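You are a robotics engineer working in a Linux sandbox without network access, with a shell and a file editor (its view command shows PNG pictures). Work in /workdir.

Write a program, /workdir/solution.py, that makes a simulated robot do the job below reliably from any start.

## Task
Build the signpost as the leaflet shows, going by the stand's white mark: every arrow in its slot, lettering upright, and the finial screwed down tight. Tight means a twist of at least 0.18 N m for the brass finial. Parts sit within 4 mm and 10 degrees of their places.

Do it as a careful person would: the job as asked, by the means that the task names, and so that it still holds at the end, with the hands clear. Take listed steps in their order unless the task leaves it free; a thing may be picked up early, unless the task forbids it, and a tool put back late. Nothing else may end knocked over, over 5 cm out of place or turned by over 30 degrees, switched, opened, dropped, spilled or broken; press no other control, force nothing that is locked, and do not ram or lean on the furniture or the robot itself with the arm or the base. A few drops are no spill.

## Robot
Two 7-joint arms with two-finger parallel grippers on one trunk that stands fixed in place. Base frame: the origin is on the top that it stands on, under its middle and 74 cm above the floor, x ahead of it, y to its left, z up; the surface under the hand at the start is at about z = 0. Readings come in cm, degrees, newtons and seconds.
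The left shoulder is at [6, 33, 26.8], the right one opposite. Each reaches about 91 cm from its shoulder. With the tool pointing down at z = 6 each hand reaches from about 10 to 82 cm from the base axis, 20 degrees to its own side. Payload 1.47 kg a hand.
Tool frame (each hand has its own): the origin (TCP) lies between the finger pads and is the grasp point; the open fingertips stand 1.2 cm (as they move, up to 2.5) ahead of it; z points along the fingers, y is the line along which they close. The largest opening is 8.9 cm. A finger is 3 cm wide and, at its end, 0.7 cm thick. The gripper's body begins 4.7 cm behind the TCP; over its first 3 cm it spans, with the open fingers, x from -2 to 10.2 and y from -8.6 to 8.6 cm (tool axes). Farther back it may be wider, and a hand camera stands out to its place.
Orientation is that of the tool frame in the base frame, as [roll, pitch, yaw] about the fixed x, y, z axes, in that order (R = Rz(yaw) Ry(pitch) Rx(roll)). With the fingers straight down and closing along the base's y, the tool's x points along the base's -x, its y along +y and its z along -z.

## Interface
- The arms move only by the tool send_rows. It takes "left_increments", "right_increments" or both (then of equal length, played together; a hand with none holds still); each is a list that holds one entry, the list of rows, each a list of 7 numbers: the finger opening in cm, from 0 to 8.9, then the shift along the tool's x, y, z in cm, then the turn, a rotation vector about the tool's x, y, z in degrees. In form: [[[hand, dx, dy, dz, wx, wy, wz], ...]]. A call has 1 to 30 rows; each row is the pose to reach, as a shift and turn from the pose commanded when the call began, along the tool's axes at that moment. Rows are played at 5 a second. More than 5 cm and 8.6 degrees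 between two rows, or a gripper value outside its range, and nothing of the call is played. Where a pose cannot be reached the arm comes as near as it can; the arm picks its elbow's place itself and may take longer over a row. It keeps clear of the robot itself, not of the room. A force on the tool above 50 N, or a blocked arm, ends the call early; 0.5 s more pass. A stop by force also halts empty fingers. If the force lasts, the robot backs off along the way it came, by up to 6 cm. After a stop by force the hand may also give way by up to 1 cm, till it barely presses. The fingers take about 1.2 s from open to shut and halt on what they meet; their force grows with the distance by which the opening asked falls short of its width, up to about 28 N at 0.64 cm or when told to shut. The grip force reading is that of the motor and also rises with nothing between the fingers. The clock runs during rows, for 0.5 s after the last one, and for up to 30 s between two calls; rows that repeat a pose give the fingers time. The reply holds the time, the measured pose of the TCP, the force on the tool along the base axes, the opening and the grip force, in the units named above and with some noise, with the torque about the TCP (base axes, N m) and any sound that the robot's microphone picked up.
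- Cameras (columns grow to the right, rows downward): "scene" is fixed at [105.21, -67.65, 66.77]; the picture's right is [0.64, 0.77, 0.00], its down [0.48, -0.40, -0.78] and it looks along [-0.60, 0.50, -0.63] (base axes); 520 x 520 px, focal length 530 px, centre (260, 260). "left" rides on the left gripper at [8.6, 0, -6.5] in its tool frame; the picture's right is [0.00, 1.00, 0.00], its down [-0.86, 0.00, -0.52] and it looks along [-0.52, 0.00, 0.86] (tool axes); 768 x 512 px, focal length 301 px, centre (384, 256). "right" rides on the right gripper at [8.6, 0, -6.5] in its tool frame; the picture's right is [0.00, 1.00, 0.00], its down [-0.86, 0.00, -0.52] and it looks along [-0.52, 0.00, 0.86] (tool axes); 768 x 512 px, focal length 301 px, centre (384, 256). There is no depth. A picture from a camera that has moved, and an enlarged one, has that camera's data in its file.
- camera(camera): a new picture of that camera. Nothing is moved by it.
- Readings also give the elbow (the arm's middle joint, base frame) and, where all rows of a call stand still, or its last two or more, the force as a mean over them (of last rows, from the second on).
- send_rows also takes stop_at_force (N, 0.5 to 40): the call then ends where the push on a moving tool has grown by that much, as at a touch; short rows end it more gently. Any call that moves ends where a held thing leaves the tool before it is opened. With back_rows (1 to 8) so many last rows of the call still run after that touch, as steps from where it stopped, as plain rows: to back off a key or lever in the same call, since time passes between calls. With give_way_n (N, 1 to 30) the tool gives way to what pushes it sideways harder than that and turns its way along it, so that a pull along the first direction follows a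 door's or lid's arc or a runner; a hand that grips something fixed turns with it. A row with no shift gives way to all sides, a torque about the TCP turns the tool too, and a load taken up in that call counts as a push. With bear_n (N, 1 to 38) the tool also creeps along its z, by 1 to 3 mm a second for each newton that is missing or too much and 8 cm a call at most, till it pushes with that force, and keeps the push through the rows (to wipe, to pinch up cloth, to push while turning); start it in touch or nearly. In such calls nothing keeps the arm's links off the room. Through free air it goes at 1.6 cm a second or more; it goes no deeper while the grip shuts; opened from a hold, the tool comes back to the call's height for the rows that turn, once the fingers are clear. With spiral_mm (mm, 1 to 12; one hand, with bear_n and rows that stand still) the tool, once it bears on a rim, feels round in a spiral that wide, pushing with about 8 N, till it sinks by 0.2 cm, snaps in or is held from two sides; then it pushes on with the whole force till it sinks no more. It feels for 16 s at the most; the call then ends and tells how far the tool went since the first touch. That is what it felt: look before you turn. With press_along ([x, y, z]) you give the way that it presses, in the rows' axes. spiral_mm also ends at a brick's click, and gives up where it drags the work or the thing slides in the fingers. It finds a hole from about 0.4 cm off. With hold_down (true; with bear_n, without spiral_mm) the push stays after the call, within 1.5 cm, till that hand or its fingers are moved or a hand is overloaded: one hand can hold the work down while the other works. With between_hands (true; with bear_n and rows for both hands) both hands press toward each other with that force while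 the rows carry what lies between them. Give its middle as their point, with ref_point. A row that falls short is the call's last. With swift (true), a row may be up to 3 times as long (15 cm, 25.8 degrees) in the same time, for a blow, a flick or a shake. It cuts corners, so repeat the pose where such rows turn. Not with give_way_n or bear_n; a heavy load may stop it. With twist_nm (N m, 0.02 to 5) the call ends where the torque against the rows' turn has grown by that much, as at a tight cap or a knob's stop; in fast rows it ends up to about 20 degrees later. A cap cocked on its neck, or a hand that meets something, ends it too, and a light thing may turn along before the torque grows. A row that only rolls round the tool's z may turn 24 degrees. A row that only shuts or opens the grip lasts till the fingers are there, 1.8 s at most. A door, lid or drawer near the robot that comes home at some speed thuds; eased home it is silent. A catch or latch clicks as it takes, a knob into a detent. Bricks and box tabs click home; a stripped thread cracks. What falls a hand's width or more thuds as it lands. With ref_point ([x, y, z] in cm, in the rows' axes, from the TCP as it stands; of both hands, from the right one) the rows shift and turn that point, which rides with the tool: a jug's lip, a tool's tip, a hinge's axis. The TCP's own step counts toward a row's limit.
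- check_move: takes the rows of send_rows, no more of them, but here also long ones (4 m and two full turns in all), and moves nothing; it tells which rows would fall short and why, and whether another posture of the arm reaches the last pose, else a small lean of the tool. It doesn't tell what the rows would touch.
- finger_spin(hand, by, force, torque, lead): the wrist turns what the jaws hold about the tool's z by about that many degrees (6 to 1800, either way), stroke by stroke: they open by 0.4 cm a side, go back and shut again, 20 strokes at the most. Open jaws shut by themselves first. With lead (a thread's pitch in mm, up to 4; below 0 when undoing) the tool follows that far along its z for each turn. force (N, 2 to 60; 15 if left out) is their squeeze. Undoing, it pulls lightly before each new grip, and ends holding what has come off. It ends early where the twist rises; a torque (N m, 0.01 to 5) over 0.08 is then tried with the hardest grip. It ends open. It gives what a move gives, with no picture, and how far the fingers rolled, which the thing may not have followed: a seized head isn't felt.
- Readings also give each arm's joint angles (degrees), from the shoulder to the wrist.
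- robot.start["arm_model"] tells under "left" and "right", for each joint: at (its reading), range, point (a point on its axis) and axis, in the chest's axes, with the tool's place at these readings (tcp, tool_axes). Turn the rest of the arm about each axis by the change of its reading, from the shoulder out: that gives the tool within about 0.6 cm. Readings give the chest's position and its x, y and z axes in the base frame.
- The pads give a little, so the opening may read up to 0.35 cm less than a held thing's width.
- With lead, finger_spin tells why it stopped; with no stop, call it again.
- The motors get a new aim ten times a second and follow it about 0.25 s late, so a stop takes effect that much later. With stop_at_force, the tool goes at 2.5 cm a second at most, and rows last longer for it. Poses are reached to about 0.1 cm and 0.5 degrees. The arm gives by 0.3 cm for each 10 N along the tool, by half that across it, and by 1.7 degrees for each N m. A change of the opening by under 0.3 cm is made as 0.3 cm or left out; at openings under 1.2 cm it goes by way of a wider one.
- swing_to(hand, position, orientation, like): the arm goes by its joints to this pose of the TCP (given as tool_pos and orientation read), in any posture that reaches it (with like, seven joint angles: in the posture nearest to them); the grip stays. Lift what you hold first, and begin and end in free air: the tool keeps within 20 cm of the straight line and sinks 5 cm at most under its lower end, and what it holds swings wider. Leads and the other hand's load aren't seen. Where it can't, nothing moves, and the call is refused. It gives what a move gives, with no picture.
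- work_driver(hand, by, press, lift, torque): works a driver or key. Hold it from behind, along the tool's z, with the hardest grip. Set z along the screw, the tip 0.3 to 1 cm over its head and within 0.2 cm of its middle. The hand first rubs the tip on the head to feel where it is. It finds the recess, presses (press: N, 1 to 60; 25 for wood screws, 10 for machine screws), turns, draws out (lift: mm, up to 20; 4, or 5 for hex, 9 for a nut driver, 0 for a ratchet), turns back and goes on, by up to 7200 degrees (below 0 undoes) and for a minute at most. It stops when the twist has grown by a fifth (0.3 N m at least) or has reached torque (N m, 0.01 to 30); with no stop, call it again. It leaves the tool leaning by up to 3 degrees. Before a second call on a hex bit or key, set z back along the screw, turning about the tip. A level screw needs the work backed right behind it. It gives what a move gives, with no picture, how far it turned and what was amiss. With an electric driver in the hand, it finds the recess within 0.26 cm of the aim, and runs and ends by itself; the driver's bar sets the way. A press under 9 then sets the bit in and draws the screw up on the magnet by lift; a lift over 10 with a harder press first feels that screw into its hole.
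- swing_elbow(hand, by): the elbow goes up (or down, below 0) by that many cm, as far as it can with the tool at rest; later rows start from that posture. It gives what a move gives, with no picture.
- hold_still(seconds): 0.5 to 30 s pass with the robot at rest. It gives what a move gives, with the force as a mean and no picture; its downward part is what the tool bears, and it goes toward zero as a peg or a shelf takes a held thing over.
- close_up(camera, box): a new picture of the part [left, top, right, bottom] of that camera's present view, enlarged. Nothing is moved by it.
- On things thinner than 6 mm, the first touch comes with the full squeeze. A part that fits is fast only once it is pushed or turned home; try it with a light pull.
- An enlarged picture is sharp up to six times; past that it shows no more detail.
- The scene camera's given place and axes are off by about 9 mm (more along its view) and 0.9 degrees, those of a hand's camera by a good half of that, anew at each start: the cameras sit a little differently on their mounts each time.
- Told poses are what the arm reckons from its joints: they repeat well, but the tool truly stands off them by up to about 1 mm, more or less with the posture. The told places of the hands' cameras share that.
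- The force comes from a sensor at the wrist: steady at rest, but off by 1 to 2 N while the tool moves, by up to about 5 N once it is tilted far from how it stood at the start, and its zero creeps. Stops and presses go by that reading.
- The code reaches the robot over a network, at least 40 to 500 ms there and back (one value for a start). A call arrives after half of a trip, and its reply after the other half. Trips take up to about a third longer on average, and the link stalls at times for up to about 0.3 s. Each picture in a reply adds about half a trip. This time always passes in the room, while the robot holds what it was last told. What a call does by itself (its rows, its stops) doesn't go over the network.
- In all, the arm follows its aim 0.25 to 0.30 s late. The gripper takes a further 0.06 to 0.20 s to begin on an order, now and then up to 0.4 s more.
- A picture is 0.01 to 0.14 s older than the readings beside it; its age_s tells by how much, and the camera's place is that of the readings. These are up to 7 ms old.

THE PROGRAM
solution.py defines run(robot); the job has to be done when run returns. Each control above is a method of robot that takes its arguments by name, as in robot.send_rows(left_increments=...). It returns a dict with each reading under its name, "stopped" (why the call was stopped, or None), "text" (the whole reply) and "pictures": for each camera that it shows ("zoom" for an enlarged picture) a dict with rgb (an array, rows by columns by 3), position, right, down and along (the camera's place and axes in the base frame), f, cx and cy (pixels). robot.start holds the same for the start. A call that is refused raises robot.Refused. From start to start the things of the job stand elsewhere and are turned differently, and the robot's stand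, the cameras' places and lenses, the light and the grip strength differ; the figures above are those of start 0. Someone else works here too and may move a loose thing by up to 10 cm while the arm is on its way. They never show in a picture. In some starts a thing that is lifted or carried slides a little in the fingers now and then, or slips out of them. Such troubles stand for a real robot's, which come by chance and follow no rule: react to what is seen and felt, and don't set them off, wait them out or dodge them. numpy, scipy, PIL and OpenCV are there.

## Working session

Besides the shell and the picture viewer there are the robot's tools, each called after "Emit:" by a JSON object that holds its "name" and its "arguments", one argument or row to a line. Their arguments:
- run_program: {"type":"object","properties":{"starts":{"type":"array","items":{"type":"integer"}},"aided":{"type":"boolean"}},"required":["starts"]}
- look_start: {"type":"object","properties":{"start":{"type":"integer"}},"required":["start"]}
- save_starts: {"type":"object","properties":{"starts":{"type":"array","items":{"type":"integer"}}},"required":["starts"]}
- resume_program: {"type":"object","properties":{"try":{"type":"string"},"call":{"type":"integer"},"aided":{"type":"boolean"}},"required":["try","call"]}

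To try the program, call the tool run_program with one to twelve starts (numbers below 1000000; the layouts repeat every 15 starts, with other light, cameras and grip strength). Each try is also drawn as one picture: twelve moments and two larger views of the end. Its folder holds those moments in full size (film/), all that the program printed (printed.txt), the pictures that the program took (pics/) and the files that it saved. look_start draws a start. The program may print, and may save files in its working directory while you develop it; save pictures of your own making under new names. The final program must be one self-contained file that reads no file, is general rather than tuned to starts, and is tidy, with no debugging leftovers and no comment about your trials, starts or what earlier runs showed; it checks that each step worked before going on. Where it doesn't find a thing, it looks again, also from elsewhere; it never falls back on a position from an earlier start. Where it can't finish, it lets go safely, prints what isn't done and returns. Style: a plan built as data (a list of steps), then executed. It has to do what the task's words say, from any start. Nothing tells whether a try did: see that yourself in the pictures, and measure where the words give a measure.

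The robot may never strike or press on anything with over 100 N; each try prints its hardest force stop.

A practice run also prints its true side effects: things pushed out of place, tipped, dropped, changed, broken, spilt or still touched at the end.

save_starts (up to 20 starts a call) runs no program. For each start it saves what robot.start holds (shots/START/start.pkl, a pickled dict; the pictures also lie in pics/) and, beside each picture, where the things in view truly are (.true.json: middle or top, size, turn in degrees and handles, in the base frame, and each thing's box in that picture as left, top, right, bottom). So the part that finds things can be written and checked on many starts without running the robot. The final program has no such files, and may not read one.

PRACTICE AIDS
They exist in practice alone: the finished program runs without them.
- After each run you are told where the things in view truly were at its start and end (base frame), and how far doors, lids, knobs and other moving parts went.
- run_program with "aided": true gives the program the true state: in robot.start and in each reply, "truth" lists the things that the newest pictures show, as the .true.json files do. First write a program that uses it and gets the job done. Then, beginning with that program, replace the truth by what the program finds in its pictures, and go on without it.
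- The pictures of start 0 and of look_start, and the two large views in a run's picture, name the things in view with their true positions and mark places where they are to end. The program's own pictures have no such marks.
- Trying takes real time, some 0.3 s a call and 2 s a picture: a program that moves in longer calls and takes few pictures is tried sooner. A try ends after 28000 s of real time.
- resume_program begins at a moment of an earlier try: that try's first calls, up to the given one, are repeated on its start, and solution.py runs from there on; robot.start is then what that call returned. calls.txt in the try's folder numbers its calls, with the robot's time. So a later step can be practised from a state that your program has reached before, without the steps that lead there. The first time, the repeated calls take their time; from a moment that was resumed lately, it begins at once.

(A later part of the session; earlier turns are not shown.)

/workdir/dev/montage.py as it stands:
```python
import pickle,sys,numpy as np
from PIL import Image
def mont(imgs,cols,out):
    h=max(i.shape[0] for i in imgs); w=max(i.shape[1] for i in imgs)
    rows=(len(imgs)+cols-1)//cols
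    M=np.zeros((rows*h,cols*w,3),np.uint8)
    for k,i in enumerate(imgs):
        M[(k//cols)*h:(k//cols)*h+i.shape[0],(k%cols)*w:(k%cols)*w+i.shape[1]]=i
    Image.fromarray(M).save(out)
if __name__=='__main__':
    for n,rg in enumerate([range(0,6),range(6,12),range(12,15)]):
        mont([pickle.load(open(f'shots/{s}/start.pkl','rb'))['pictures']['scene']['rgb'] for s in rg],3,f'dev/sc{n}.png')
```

```bash
cd /workdir && cat dev/src/30_shapes.py dev/src/40_vision.py dev/util.py dev/ba.py dev/e2.py dev/m.py; ls runs/009_start1/pics | head -80
```

```text
# ---------------------------------------------------------------- the shapes of the things

FOOT_TOP, POST_TOP, STUD_TOP, POST_HALF = 2.6, 20.2, 23.1, 0.68
COLLAR_HEIGHT, BLOCK_HEIGHT, BOARD_TOP = 4.0, 3.4, 1.7
SLOT_FLOOR = -0.9           # from a block's middle
ARROW_OUT = 6.3             # from the post's axis to a seated arrow's middle
BALL_AT, BALL_RADIUS = 0.33, 1.33


def loop(points):
    return list(zip(points, points[1:] + points[:1]))


def prism(outline, low, high):
    """The edges of an upright prism."""
    rims = [loop([(x, y, z) for x, y in outline]) for z in (low, high)]
    return rims[0] + rims[1] + [((x, y, low), (x, y, high)) for x, y in outline]


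def square(half):
    return [(half, half), (-half, half), (-half, -half), (half, -half)]


def disc(radius, low, high):
    """Boxes that together cover a disc."""
    slab = [box((-radius, radius), (-0.27 * radius, 0.27 * radius), (low, high))]
    return [moved(turn(z=angle), slab)[0] for angle in range(0, 180, 30)]


class Shape:
    """What a kind of thing looks like: straight edges, a turned profile, and the room that it takes."""

    def __init__(self, edges=(), solids=(), profile=None, rings=(), ball=None, bulk=None, spacing=0.3):
        self.solids, self.rings, self.ball, self.spacing = list(solids), rings, ball, spacing
        self.profile = None if profile is None else np.array(profile, float)
        self.bulk = bulk or self.solids
        self.corners = corners(self.bulk)
        points, tangents = [np.zeros((0, 3))], [np.zeros((0, 3))]
        for a, b in np.array(edges, float):
            count = int(np.clip(norm(b - a) / spacing, 1, 40) + 0.5)
            points.append(a + (np.arange(count)[:, None] + 1) / (count + 1) * (b - a))
            tangents.append(np.tile((b - a) / norm(b - a), (count, 1)))
        for radius, z in rings:
            ring = self.circle(np.array([0, 0, z]), UP, radius)
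            points.append(ring[0])
            tangents.append(ring[1])
        self.points, self.tangents = np.concatenate(points), np.concatenate(tangents)

    def circle(self, centre, axis, radius):
        count = int(np.clip(6.3 * radius / self.spacing, 12, 60))
        angles = np.arange(count)[:, None] * 2 * np.pi / count
        u = np.cross(axis, [0.8, 0.6, 0.01])
        u /= norm(u)
        spokes = np.cos(angles) * u + np.sin(angles) * np.cross(axis, u)
        return centre + radius * spokes, np.cross(axis, spokes)

    def contours(self, eye):
        """The outlines of round faces as the eye sees them."""
        for (radius, low), (upper_radius, high) in zip(self.rings, self.rings[1:]):
            if radius == upper_radius and norm(eye[:2]) > radius:
                heights = np.linspace(low, high, int((high - low) / self.spacing) + 3)[1:-1, None]
                for side in (-1, 1):
                    angle = np.arctan2(eye[1], eye[0]) + side * np.arccos(radius / norm(eye[:2]))
                    yield radius * np.array([np.cos(angle), np.sin(angle), 0]) + heights * UP, 0 * heights + UP
        if self.ball:
            centre, radius = self.ball[0] * UP, self.ball[1]
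            way, sine = (eye - centre) / norm(eye - centre), radius / norm(eye - centre)
            yield self.circle(centre + way * radius * sine, way, radius * np.sqrt(1 - sine ** 2))

    def outline(self, eye):
        """Points and directions of the edges that the eye sees, all in the shape's frame."""
        pieces = [(self.points, self.tangents), *self.contours(eye)]
        points, tangents = (np.concatenate(column) for column in zip(*pieces))
        covered = hidden(points, eye, self.solids, 0.015)
        if self.profile is not None:
            rays = (eye - points) / norm(eye - points, axis=1, keepdims=True)
            walk = points + np.geomspace(0.1, 6, 14)[:, None, None] * rays
            radius = np.interp(walk[..., 2], self.profile[:, 1], self.profile[:, 0], left=0, right=0)
            covered |= (norm(walk[..., :2], axis=2) < radius - 0.015).any(0)
        return points[~covered], tangents[~covered]


def arrow_shape(head=-4.25, shoulder=-3.75, point=3.55, neck=0.3):
    end, tip, side, top = -4.75, 4.75, 0.6, 1.3
    half = [(point, side), (shoulder, side), (shoulder, neck), (head, neck), (head, side), (end, side)]
    outline = half + [(x, -y) for x, y in half[::-1]]
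    edges = prism(outline, -top, top)
    edges = [edge for edge in edges if not (edge[0][0] == edge[1][0] == point and edge[0][2] != edge[1][2])]
    edges += [((point, y, z), (tip, y, 0)) for y in (-side, side) for z in (-top, top)]
    edges += [((tip, -side, 0), (tip, side, 0))]
    solids = [box((end, head), (-side, side), (-top, top)), box((head, shoulder), (-neck, neck), (-top, top)),
              box((shoulder, point), (-side, side), (-top, top)),
              (shift(point) @ turn(y=45), np.array([0.85, side, 0.85]))]
    return Shape(edges, solids)


def block_shape(hole=0.725, lip=2.1, back=1.5, neck=0.35, wide=0.65, floor=SLOT_FLOOR):
    half, top = 2.5, BLOCK_HEIGHT / 2
    slot = [(half, -neck), (lip, -neck), (lip, -wide), (back, -wide), (back, wide), (lip, wide), (lip, neck),
            (half, neck)]
    rim = [(half, -half)] + slot + [(half, half)]
    side = [((*a, top), (*b, top)) for a, b in zip(rim, rim[1:])]
    side += [((half, y, floor), (half, y, top)) for y in (-neck, neck)]
    side += [((half, -neck, floor), (half, neck, floor)), ((half, -half, -top), (half, half, -top)),
             ((half, half, -top), (half, half, top)), ((hole, -hole, top), (hole, hole, top)),
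             ((hole, -hole, -top), (hole, hole, -top))]
    walls = [box((hole, back), (-half, half), (-top, top)), box((wide, half), (wide, half), (-top, top)),
             box((lip, half), (neck, half), (-top, top)), box((lip, half), (-half, -neck), (-top, top)),
             box((hole, half), (-half, half), (-top, floor))]
    walls[0] = box((hole, back), (-back, back), (-top, top))
    quarters = [turn(z=angle) for angle in (0, 90, 180, 270)]
    return Shape([apply(quarter, edge) for quarter in quarters for edge in side],
                 [wall for quarter in quarters for wall in moved(quarter, walls)],
                 bulk=[box((-half, half), (-half, half), (-top, top))])


def collar_shape(half=1.49, hole=0.76):
    top = COLLAR_HEIGHT / 2
    edges = prism(square(half), -top, top) + prism(square(hole), -top, top)[:8]
    wall = [box((hole, half), (-half, half), (-top, top))]
    return Shape(edges, [moved(turn(z=angle), wall)[0] for angle in (0, 90, 180, 270)],
                 bulk=[box((-1.5, 1.5), (-1.5, 1.5), (-top, top))])


def roof_shape(radius=2.9, rim=0.2, hole=0.35):
    return Shape(profile=[(radius, -0.7), (radius, rim), (hole, 0.7)],
                 rings=[(hole, -0.7), (radius, -0.7), (radius, rim), (hole, 0.7)], bulk=disc(radius, -0.7, 0.5))


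def finial_shape(radius=1.1, neck=-0.65, ball_at=BALL_AT, ball=BALL_RADIUS):
    heights = np.linspace(neck + 0.01, ball_at + ball, 24)
    profile = [(radius, -1.65), (radius, neck)]
    profile += [(np.sqrt(max(ball ** 2 - (z - ball_at) ** 2, 0)), z) for z in heights]
    return Shape(profile=profile, rings=[(0.3, -1.65), (radius, -1.65), (radius, neck)], ball=(ball_at, ball),
                 bulk=disc(radius, -1.65, 1.5)[::2] + disc(ball, -0.3, 1.0)[1::2], spacing=0.2)


def stand_shape(plate=7.5, plate_top=1.4, wood=7.0, foot=FOOT_TOP, apex=6.1, base=2.7, wing=2.4, half=POST_HALF,
                top=POST_TOP, stud_top=STUD_TOP - 0.1):
    edges = loop([(apex, 0, foot), (base, wing, foot), (base, -wing, foot)]) + prism(square(half), foot, top)[4:]
    post = box((-half, half), (-half, half), (foot, top))
    profile = [(plate, 0), (plate, plate_top), (wood, plate_top + 0.001), (wood, foot), (0.3, foot + 0.001),
               (0.3, stud_top)]
    rings = [(plate, 0), (plate, plate_top), (wood, plate_top), (wood, foot), (0.3, top), (0.3, stud_top)]
    return Shape(edges, [post], profile, rings,
                 bulk=[post, box((-0.3, 0.3), (-0.3, 0.3), (top, STUD_TOP))] + disc(plate, 0, foot))


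SHAPES = {"arrow": arrow_shape(), "block": block_shape(), "collar": collar_shape(), "roof": roof_shape(),
          "finial": finial_shape(), "stand": stand_shape()}
# ---------------------------------------------------------------- fitting shapes to pictures

FREE = (3.0, 3.0, 3.0, 40.0, 40.0, 40.0)    # how far a fit may stray: along x, y, z and about them


class View:
    """A picture, the pose of its camera, and the boxes that are in its way."""

    def __init__(self, picture, arm=None, blinds=()):
        self.rgb, self.arm, self.blinds = picture["rgb"], arm, list(blinds)
        self.told = shift(*picture["position"])
        axes = np.transpose([picture["right"], picture["down"], picture["along"]])
        self.told[:3, :3] = Rotation.from_matrix(axes).as_matrix()
        self.f, self.centre = picture["f"], np.array([picture["cx"], picture["cy"]]) - 0.5
        self.size = np.array(self.rgb.shape[1::-1])
        self.images = {}

    @property
    def pose(self):
        return self.told if self.arm is None or self.arm.mount is None else self.told @ self.arm.mount

    def project(self, points):
        """The pixels and the depths of points."""
        pose = self.pose
        local = (points - pose[:3, 3]) @ pose[:3, :3]
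        depth = np.maximum(local[..., 2], 0.1)
        return self.centre + self.f * local[..., :2] / depth[..., None], depth

    def inside(self, pixels, margin=4):
        return ((pixels > margin) & (pixels < self.size - 1 - margin)).all(-1)

    def sees(self, points, others=()):
        shown = self.inside(self.project(points)[0])
        shown[shown] = ~hidden(points[shown], self.pose[:3, 3], [*self.blinds, *others], -0.03)
        return shown

    def image(self, blur):
        """The picture, smoothed, on a scale on which dark and light edges count alike."""
        level = int(np.clip(np.round(np.log2(blur)), 0, 3))
        if level not in self.images:
            self.images[level] = cv2.GaussianBlur(np.sqrt(self.rgb.astype(np.float32) + 6), (0, 0), 0.8 * 2 ** level)
        return self.images[level], 2 ** level

    def outline(self, shape, pose, others=()):
        """A shape's edge points in sight, with their pixels, their normals there and the cm per pixel."""
        points, tangents = shape.outline(apply(inv(pose), self.pose[:3, 3]))
        points, tangents = apply(pose, points), tangents @ pose[:3, :3].T
        pixels, depth = self.project(points)
        ways = (self.project(points + 0.01 * tangents)[0] - pixels) * 100 * depth[:, None] / self.f
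        lengths = norm(ways, axis=1)
        keep = self.sees(points, others) & (lengths > 0.2)
        normals = ways[keep][:, ::-1] * [1, -1] / lengths[keep, None]
        return points[keep], pixels[keep], normals, depth[keep] / self.f


def sample(image, pixels):
    pixels = pixels.astype(np.float32)
    return cv2.remap(image, pixels[..., 0], pixels[..., 1], cv2.INTER_LINEAR, borderMode=cv2.BORDER_REPLICATE)


def find_edges(view, shape, pose, reach, others=()):
    """Looks across each edge of the shape for one in the picture.

    Returns for each point how its place across the edge changes with a step of the pose,
    how far off the picture's edge lies (cm), how clear that edge is (0 to 1), and the cm per pixel.
    """
    points, pixels, normals, scale = view.outline(shape, pose, others)
    if len(points) < 8:
        return np.zeros((0, 6)), np.zeros(0), np.zeros(0), np.zeros(0)
    stride = np.maximum(reach / scale / 8, 0.4)
    image, blur = view.image(np.median(stride))
    taps = np.arange(-10, 11)
    across = pixels[:, None] + (stride[:, None] * taps)[..., None] * normals[:, None]
    along = (normals[:, ::-1] * [1, -1] * np.clip(0.07 / scale, 1, 5)[:, None])[:, None]
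    strip = sum(sample(image, across + k * along) for k in (-1, 0, 1)) / 3
    slope = norm(strip[:, 2:] - strip[:, :-2], axis=2) / (2 * stride[:, None]) * blur
    before, middle, after = slope[:, :-2], slope[:, 1:-1], slope[:, 2:]
    clear = middle ** 2 / (middle ** 2 + 0.2 ** 2) * ((middle >= before) & (middle > after))
    best = np.argmax(clear * middle ** 0.3 * np.exp(-(taps[2:-2] / 8) ** 2), axis=1)
    before, middle, after, clear = (values[np.arange(len(best)), best] for values in (before, middle, after, clear))
    offset = best - 8 + np.clip(0.5 * (after - before) / np.maximum(2 * middle - before - after, 1e-6), -0.5, 0.5)
    inward = -((pixels - view.centre) * normals).sum(1) / view.f
    pull = np.c_[normals, inward] @ view.pose[:3, :3].T @ pose[:3, :3]
    turning = np.radians(np.cross(apply(inv(pose), points), pull))
    return np.c_[pull, turning], offset * stride * scale, clear, scale


@dataclass
class Fit:
    pose: np.ndarray
    score: float            # the share of the shape's edges that the pictures bear out
    count: int              # how many edge points were in sight
    weight: np.ndarray      # the inverse of the pose's covariance


def fit(shape, pose, views, others=(), slack=FREE, reaches=(0.3, 0.2, 0.12, 0.08), expected=None):
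    """Moves a shape till its edges lie on those of the pictures; slack ties it to the expected pose."""
    expected = pose if expected is None else expected
    tie = np.diag(1 / np.square(slack))
    for reach in (*reaches, reaches[-1]):
        found = [find_edges(view, shape, pose, reach, others) for view in views]
        slopes, offsets, clear, scale = (np.concatenate(column) for column in zip(*found))
        if len(offsets) < 8:
            return Fit(pose, 0.0, 0, tie)
        spread = np.hypot(0.015, 0.6 * scale)
        trust = clear / spread ** 2 * min(1.0, 40 * len(views) / len(offsets))
        astray, step = to_step(inv(expected) @ pose), np.zeros(6)
        for width in np.array([1.0, 0.6, 0.4, 0.3]) * reach:
            misses = offsets - slopes @ step
            weights = trust / (1 + (misses / np.maximum(width, spread)) ** 2) ** 2
            weight = slopes.T * weights @ slopes + tie
            step = np.linalg.solve(weight, slopes.T * weights @ offsets - tie @ astray)
        pose = pose @ from_step(step)
    score = np.mean(clear * np.exp(-0.5 * ((offsets - slopes @ step) / (1.4 * spread)) ** 2))
    return Fit(pose, float(score), len(offsets), weight)


def edge_maps(view, reach):
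    """For eight directions, how strong an edge of that direction lies within reach pixels of each pixel."""
    radius = int(np.clip(np.round(reach), 1, 12))
    if ("edges", radius) not in view.images:
        image, blur = view.image(radius / 4)
        dx, dy = (cv2.Sobel(image, cv2.CV_32F, *order, scale=blur / 8) for order in ((1, 0), (0, 1)))
        xx, xy, yy = (dx * dx).sum(2), (dx * dy).sum(2), (dy * dy).sum(2)
        power, double = xx + yy, np.arctan2(2 * xy, xx - yy)
        strength = np.hypot(2 * xy, xx - yy) / (power + 0.25 ** 2)
        window = cv2.getStructuringElement(cv2.MORPH_ELLIPSE, (radius | 1, radius | 1))
        maps = [strength * np.maximum(np.cos(double - k * np.pi / 4), 0) ** 3 for k in range(8)]
        maps = np.array([cv2.GaussianBlur(cv2.dilate(layer, window), (0, 0), radius / 2) for layer in maps])
        view.images["edges", radius] = (maps - 0.6 * maps.mean(0)).astype(np.float32)
    return view.images["edges", radius]


def sweep(shape, pose, views, offsets, reach, others=(), most=70):
    """How well the shape's edges meet those of the pictures when it is shifted by each of the offsets."""
    total, count = np.zeros(len(offsets)), np.zeros(len(offsets))
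    for view in views:
        points, pixels, normals, scale = view.outline(shape, pose, others)
        if len(points) < 12:
            continue
        maps = edge_maps(view, reach / np.median(scale))
        pick = np.linspace(0, len(points) - 1, min(most, len(points))).astype(int)
        ways = np.round(np.arctan2(normals[pick, 1], normals[pick, 0]) * 8 / np.pi).astype(int) % 8
        spots = view.project(points[pick] + offsets[:, None])[0]
        shown = view.inside(spots, 0)
        spots = np.where(shown[..., None], spots + 0.5, 0).astype(int)
        total += (maps[ways, spots[..., 1], spots[..., 0]] * shown).sum(1)
        count += shown.sum(1)
    return total / (count + 15)


def grid(radius, spacing):
    """Level offsets that fill a circle."""
    line = np.arange(-int(radius / spacing), int(radius / spacing) + 1) * spacing
    offsets = np.stack(np.meshgrid(line, line, [0.0]), -1).reshape(-1, 3)
    return offsets[norm(offsets, axis=1) <= radius]


def align(shape, pose, views, radius, others=(), **options):
    """A fit from a pose that may be off by the radius."""
    offsets = grid(radius, max(0.1, radius / 12))
    best = offsets[np.argmax(sweep(shape, pose, views, offsets, max(0.12, radius / 12), others))]
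    return fit(shape, shift(*best) @ pose, views, others, **options)
import json,numpy as np,cv2,glob
from PIL import Image
def load(f):
    d=json.load(open(f[:-4]+'.json')); d={k:(np.array(v) if isinstance(v,list) else v) for k,v in d.items()}
    d['rgb']=np.array(Image.open(f).convert('RGB')); return d
def proj(p,X):
    X=np.array(X,float)-p['position']; z=X@p['along']
    return np.stack([p['cx']+p['f']*(X@p['right'])/z,p['cy']+p['f']*(X@p['down'])/z],-1)
import sys,pickle,os
sys.path.insert(0,'/workdir')
from montage import mont
def draw(view,items,img=None,col=(0,255,255)):
    a=view.rgb.copy() if img is None else img
    for shape,pose in items:
        P,px,n,s=view.outline(shape,pose)
        for u in px: cv2.circle(a,(int(u[0]*16),int(u[1]*16)),14,col,-1,cv2.LINE_AA,4)
    return a
class FakeArm:
    mount=None
def truth(run):
    th={}
    for T in pickle.load(open(run+'/truth.pkl','rb')):
        for t in T: th[(t['name'],round(t['centre'][0]),round(t['centre'][1]))]=t
    return list(th.values())
"""offline bundle adjustment of dimensions"""
from util import *
from solution import *
def adj(T):
    # step in frame B -> step in frame A, T = pose of B in A (degrees)
    R,p=T[:3,:3],T[:3,3]; K=np.array([[0,-p[2],p[1]],[p[2],0,-p[0]],[-p[1],p[0],0]])
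    A=np.zeros((6,6)); A[:3,:3]=R; A[3:,3:]=R; A[:3,3:]=K@R*np.pi/180; return A
class NV(View):
    nuis=np.eye(4)
    @property
    def pose(self): return self.told@self.arm.mount@self.nuis
def ba(make,dims,objs,reaches,free_mount=True,dimsig=.3,ksig=(.03,.04)):
    """objs: list of dict(pose,views,sig,ref)"""
    names=list(dims); d0=dict(dims); idx={}; n=len(names)
    def slot(k):
        nonlocal n
        if k not in idx: idx[k]=n; n+=6
        return slice(idx[k],idx[k]+6)
    for o in objs:
        slot(id(o))
        for v in o['views']: slot(id(v)); slot(id(v.arm))
    for reach in reaches:
        sh=make(**dims); shs=[make(**{**dims,k:dims[k]+1e-5}) for k in names]
        H=np.zeros((n,n)); g=np.zeros(n); sc=[]
        for i,k in enumerate(names): H[i,i]+=1/dimsig**2; g[i]-=(dims[k]-d0[k])/dimsig**2
        V={}
        for o in objs:
            s=slot(id(o)); W=np.diag(1/np.square(o['sig'])); H[s,s]+=W; g[s]-=W@to_step(inv(o['ref'])@o['pose'])
            for v in o['views']:
                V[id(v)]=v
                J,off,cl,scale=find_edges(v,sh,o['pose'],reach)
                if len(off)==0: continue
                P=v.outline(sh,o['pose'])[0]; D=[]
                for s2 in shs:
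                    P2=v.outline(s2,o['pose'])[0]
                    D.append((((P2-P)@o['pose'][:3,:3])*J[:,:3]).sum(1)/1e-5 if P2.shape==P.shape and abs(P2-P).max()<1e-3 else 0*off)
                Jc=-J@adj(inv(o['pose'])@v.pose)
                A=np.c_[np.array(D).T,J,Jc,Jc]; cols=np.r_[np.arange(len(names)),np.arange(n)[s],np.arange(n)[slot(id(v))],np.arange(n)[slot(id(v.arm))]]
                sp=np.hypot(.015,.6*scale); w=cl/sp**2/(1+(off/max(reach*.4,.04))**2)**2*.3
                H[np.ix_(cols,cols)]+=A.T*w@A; g[cols]+=A.T*w@off
                sc.append(np.mean(cl*np.exp(-.5*(off/1.4/sp)**2)))
        arms={id(v.arm):v.arm for v in V.values()}
        for v in V.values():
            s=slot(id(v)); W=np.diag(1/np.repeat(ksig,3)**2); H[s,s]+=W; g[s]-=W@to_step(v.nuis)
        for a in arms.values():
            s=slot(id(a)); W=np.eye(6)*(1/.5**2 if free_mount else 1e6); H[s,s]+=W
            if free_mount: g[s]-=W@to_step(a.mount)
        x=np.linalg.solve(H,g)
        for i,k in enumerate(names): dims[k]+=x[i]
        for o in objs: o['pose']=o['pose']@from_step(x[slot(id(o))])
        for v in V.values(): v.nuis=v.nuis@from_step(x[slot(id(v))])
        for a in arms.values(): a.mount=a.mount@from_step(x[slot(id(a))])
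        print(reach,round(np.mean(sc),3),{k:round(float(v),3) for k,v in dims.items()})
    print('sigma',np.sqrt(np.diag(inv(H))[:len(names)]).round(3))
    return dims
from ba import *
objs=[]
for s in range(8):
    run=f'runs/008_start{s}'; t=[t for t in truth(run) if 'stand' in t['name']][0]
    S=shift(*t['centre'][:2])@turn(z=t['yaw']-90); arm=FakeArm(); arm.mount=np.eye(4)
    F=sorted(glob.glob(run+'/pics/*zoom.png')); F=F[1:3]+F[-5:]
    vs=[NV(load(f),arm) for f in F]; st=[]
    for v in vs:
        r=align(SHAPES['stand'],S,[v],1.5,slack=(2,2,1,1,1,1.5)); v.nuis=inv(v.told)@S@inv(r.pose)@v.told; st.append(to_step(v.nuis))
    m=from_step(np.median(st,0)); arm.mount=m
    for v in vs: v.nuis=inv(m)@v.nuis
    objs.append(dict(pose=S,ref=S,views=vs,sig=(1,1,.05,.02,.02,3)))
dims=dict(plate=7.5, plate_top=1.4, wood=7.0, foot=2.6, apex=6.1, base=2.7, wing=2.4, half=.68,top=20.2, stud_top=23.0)
ba(stand_shape,dims,objs,[.3,.3,.3,.2,.2,.12,.12,.08,.08,.08])
for o in objs:
    print(to_step(inv(o['ref'])@o['pose']).round(2),to_step(o['views'][0].arm.mount).round(2),np.std([to_step(v.nuis) for v in o['views']],0).round(3))
pickle.dump([o['views'][0].arm.mount for o in objs],open('dev/mounts.pkl','wb'))
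sh=stand_shape(**dims)
mont([draw(v,[(sh,o['pose'])])[:,130:640] for o in objs[1:3] for v in o['views'][3:7:1][:3]],3,'dev/a.png')
#!/usr/bin/env python3
"""m.py cols scale files... -> dev/a.png"""
import sys,numpy as np,cv2
sys.path.insert(0,'/workdir/dev')
from montage import *
cols=int(sys.argv[1]); sc=float(sys.argv[2]); ims=[]
for f in sys.argv[3:]:
    a=np.array(Image.open(f).convert('RGB'))
    if sc!=1: a=cv2.resize(a,None,fx=sc,fy=sc,interpolation=cv2.INTER_AREA if sc<1 else cv2.INTER_CUBIC)
    cv2.putText(a,f.split('/')[-1][:-4],(4,14),0,.5,(0,255,255),1)
    ims.append(a)
mont(ims,cols,'/workdir/dev/a.png')
000_left.json
000_left.png
000_right.json
000_right.png
000_scene.json
000_scene.png
008_zoom.json
008_zoom.png
013_zoom.json
013_zoom.png
019_zoom.json
019_zoom.png
024_zoom.json
024_zoom.png
029_zoom.json
029_zoom.png
034_zoom.json
034_zoom.png
039_zoom.json
039_zoom.png
044_zoom.json
044_zoom.png
049_zoom.json
049_zoom.png
055_zoom.json
055_zoom.png
060_zoom.json
060_zoom.png
065_zoom.json
065_zoom.png
070_zoom.json
070_zoom.png
075_zoom.json
075_zoom.png
080_zoom.json
080_zoom.png
085_zoom.json
085_zoom.png
090_zoom.json
090_zoom.png
095_zoom.json
095_zoom.png
099_zoom.json
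099_zoom.png
104_zoom.json
104_zoom.png
109_zoom.json
109_zoom.png
114_zoom.json
114_zoom.png
```

```bash
cd /workdir && cat dev/t_side.py dev/t_survey.py; cd runs/009_start1/pics && python3 /workdir/dev/m.py 2 0.9 008_zoom.png 013_zoom.png 019_zoom.png 024_zoom.png 029_zoom.png 034_zoom.png; ls ..
```

```text
import pickle
def run(robot):
    rd=dict(robot.start); L,R=Arm(robot,'left',rd),Arm(robot,'right',rd)
    def sw(a,T):
        q=next(a.postures(T),None)
        if q is None: print('no ik',T[:3,3]); return False
        try: a.swing(T,q)
        except Trouble as e: print(e); return False
        return True
    def look(c,yaw,el,d,w,low=True):
        T=downward(yaw,90-el-31); at=np.array(c)-d*downward(yaw,90-el)[:3,2]
        T=shift(*(at-apply(T,CAMERA_AT)))@T
        up=shift(z=max(0,36-T[2,3]))@T
        if not sw(R,up): return
        if R.move(T): print('short',c,yaw)
        robot.close_up(camera='right',box=[384-w/2,256-w/3,384+w/2,256+w/3])
        R.move(up)
    for a in (L,R): a.go(shift(z=40-a.aim[2,3])@a.aim)
    sw(L,shift(28,50,40)@downward(180))
    S=[46.3,-11.4]
    look([*S,2],170,20,26,220)
    look([*S,2],110,25,28,220)
    look([*S,21.5],170,2,20,128)
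    look([*S,21.5],110,15,20,128)
    look([*S,12],150,35,32,384)
    look([*S,12],200,45,30,384)
    look([19.4,-9.8,2.4],45,30,24,128)
    look([19.4,-9.8,2.4],0,45,22,128)
    look([19.4,-9.8,2.4],45,80,22,128)
    look([12.7,0.7,3.4],10,28,24,128)
    look([12.7,0.7,3.4],45,50,22,128)
    look([12.7,0.7,3.4],0,80,22,128)
    for yaw,el in ((135,35),(180,55),(45,85),(-60,80)): look([62.2,-21.2,3.7],yaw,el,22,128)
    for yaw,el in ((135,40),(100,55),(45,85)): look([49.5,-33.9,3.4],yaw,el,22,140)
    for yaw,el in ((190,35),(30,35),(45,85),(120,50)): look([31.2,15.4,3],yaw,el,22,180)
import pickle
def run(robot):
    rd=dict(robot.start); L,R=Arm(robot,'left',rd),Arm(robot,'right',rd)
    def sw(a,T):
        q=next(a.postures(T),None)
        if q is None: print('no ik',T[:3,3]); return False
        try: a.swing(T,q)
        except Trouble as e: print(e); return False
        if abs(a.joints-q).max()>8: print('diff',q.round(),a.joints)
        return True
    def cam(a,at,yaw,lean):
        T=downward(yaw,lean); return sw(a,shift(*(np.array(at)-apply(T,CAMERA_AT)))@T)
    for a in (L,R): a.go(shift(z=40-a.aim[2,3])@a.aim)
    sw(L,shift(28,50,40)@downward(180))
    T=[]
    for s in (68,48,28,8):
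        cam(R,[(24+s)*.707,(24-s)*.707,50],45,-15)
        T.append(robot.close_up(camera='right',box=[159,15,609,315])['truth'])
        if s>40: T.append(robot.camera(camera='right')['truth'])
    T.append(robot.camera(camera='scene')['truth'])
    pickle.dump(T,open('truth.pkl','wb'))
    c=np.array([t['centre'] for t in robot.start['truth'] if 'stand' in t['name']][0]); c[2]=10
    for yaw,lean,az in ((130,-20,0),(40,-31,0),(40,5,0),(-50,-20,0),(-130,-5,0)):
        D=downward(yaw,lean); al=downward(yaw,lean+31-5)[:3,2]
        cam(R,c-al*38,yaw,lean)
        robot.close_up(camera='right',box=[384-150,230-100,384+150,230+100])
calls.txt
film
film.png
pics
printed.txt
solution.py
```

View /workdir/dev/a.png

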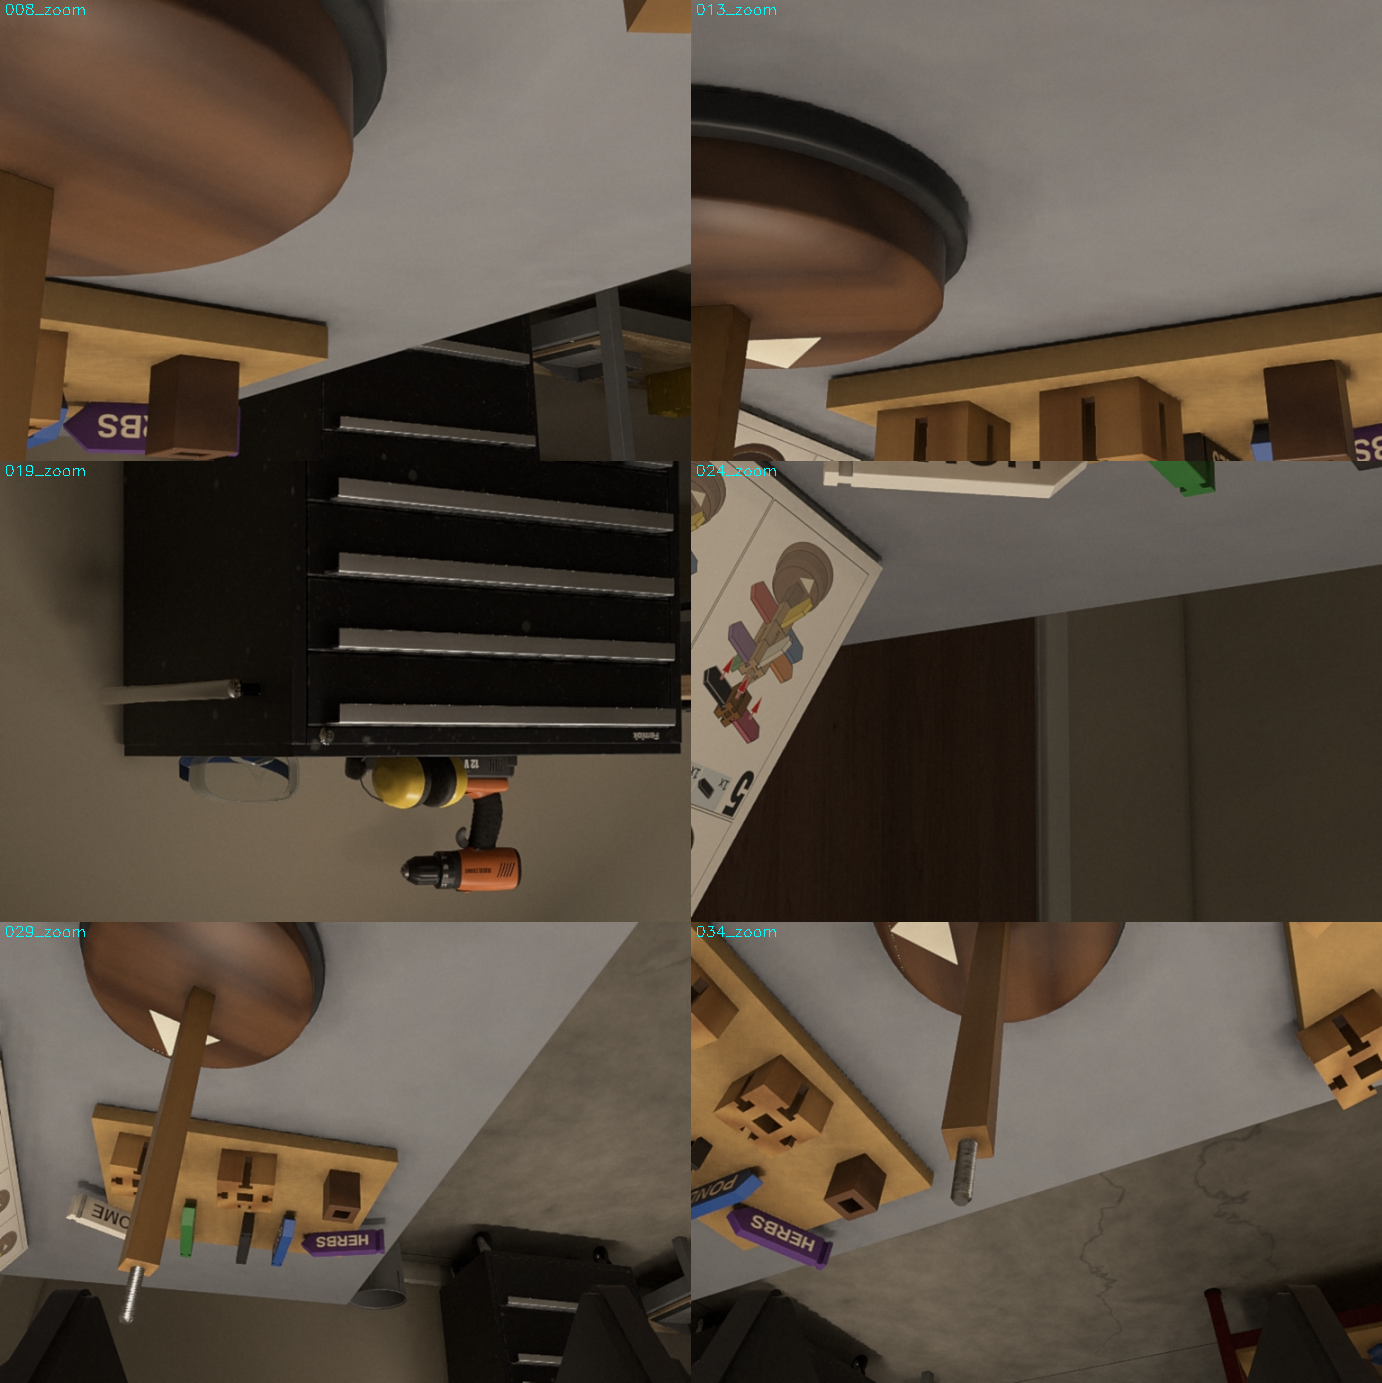

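```bash
cd /workdir/runs/009_start1/pics && python3 /workdir/dev/m.py 3 0.62 039_zoom.png 044_zoom.png 049_zoom.png 055_zoom.png 060_zoom.png 065_zoom.png 070_zoom.png 075_zoom.png 080_zoom.png 085_zoom.png 090_zoom.png 095_zoom.png 099_zoom.png 104_zoom.png 109_zoom.png 114_zoom.png; head -20 ../calls.txt; cat ../printed.txt
```

```text
1 1.6 s send_rows
2 3.3 s send_rows
3 9.9 s swing_to
4 15.9 s swing_to
5 18.5 s send_rows
6 18.9 s close_up
7 21.6 s send_rows
8 24.1 s swing_to
9 26.4 s send_rows
10 26.8 s close_up
11 29.4 s send_rows
12 31.9 s swing_to
13 33.6 s send_rows
14 34.0 s close_up
15 35.9 s send_rows
16 38.2 s swing_to
17 39.8 s send_rows
18 40.2 s close_up
19 41.9 s send_rows
20 43.7 s swing_to
no ik [37.7134341  19.16053293 36.        ]
```

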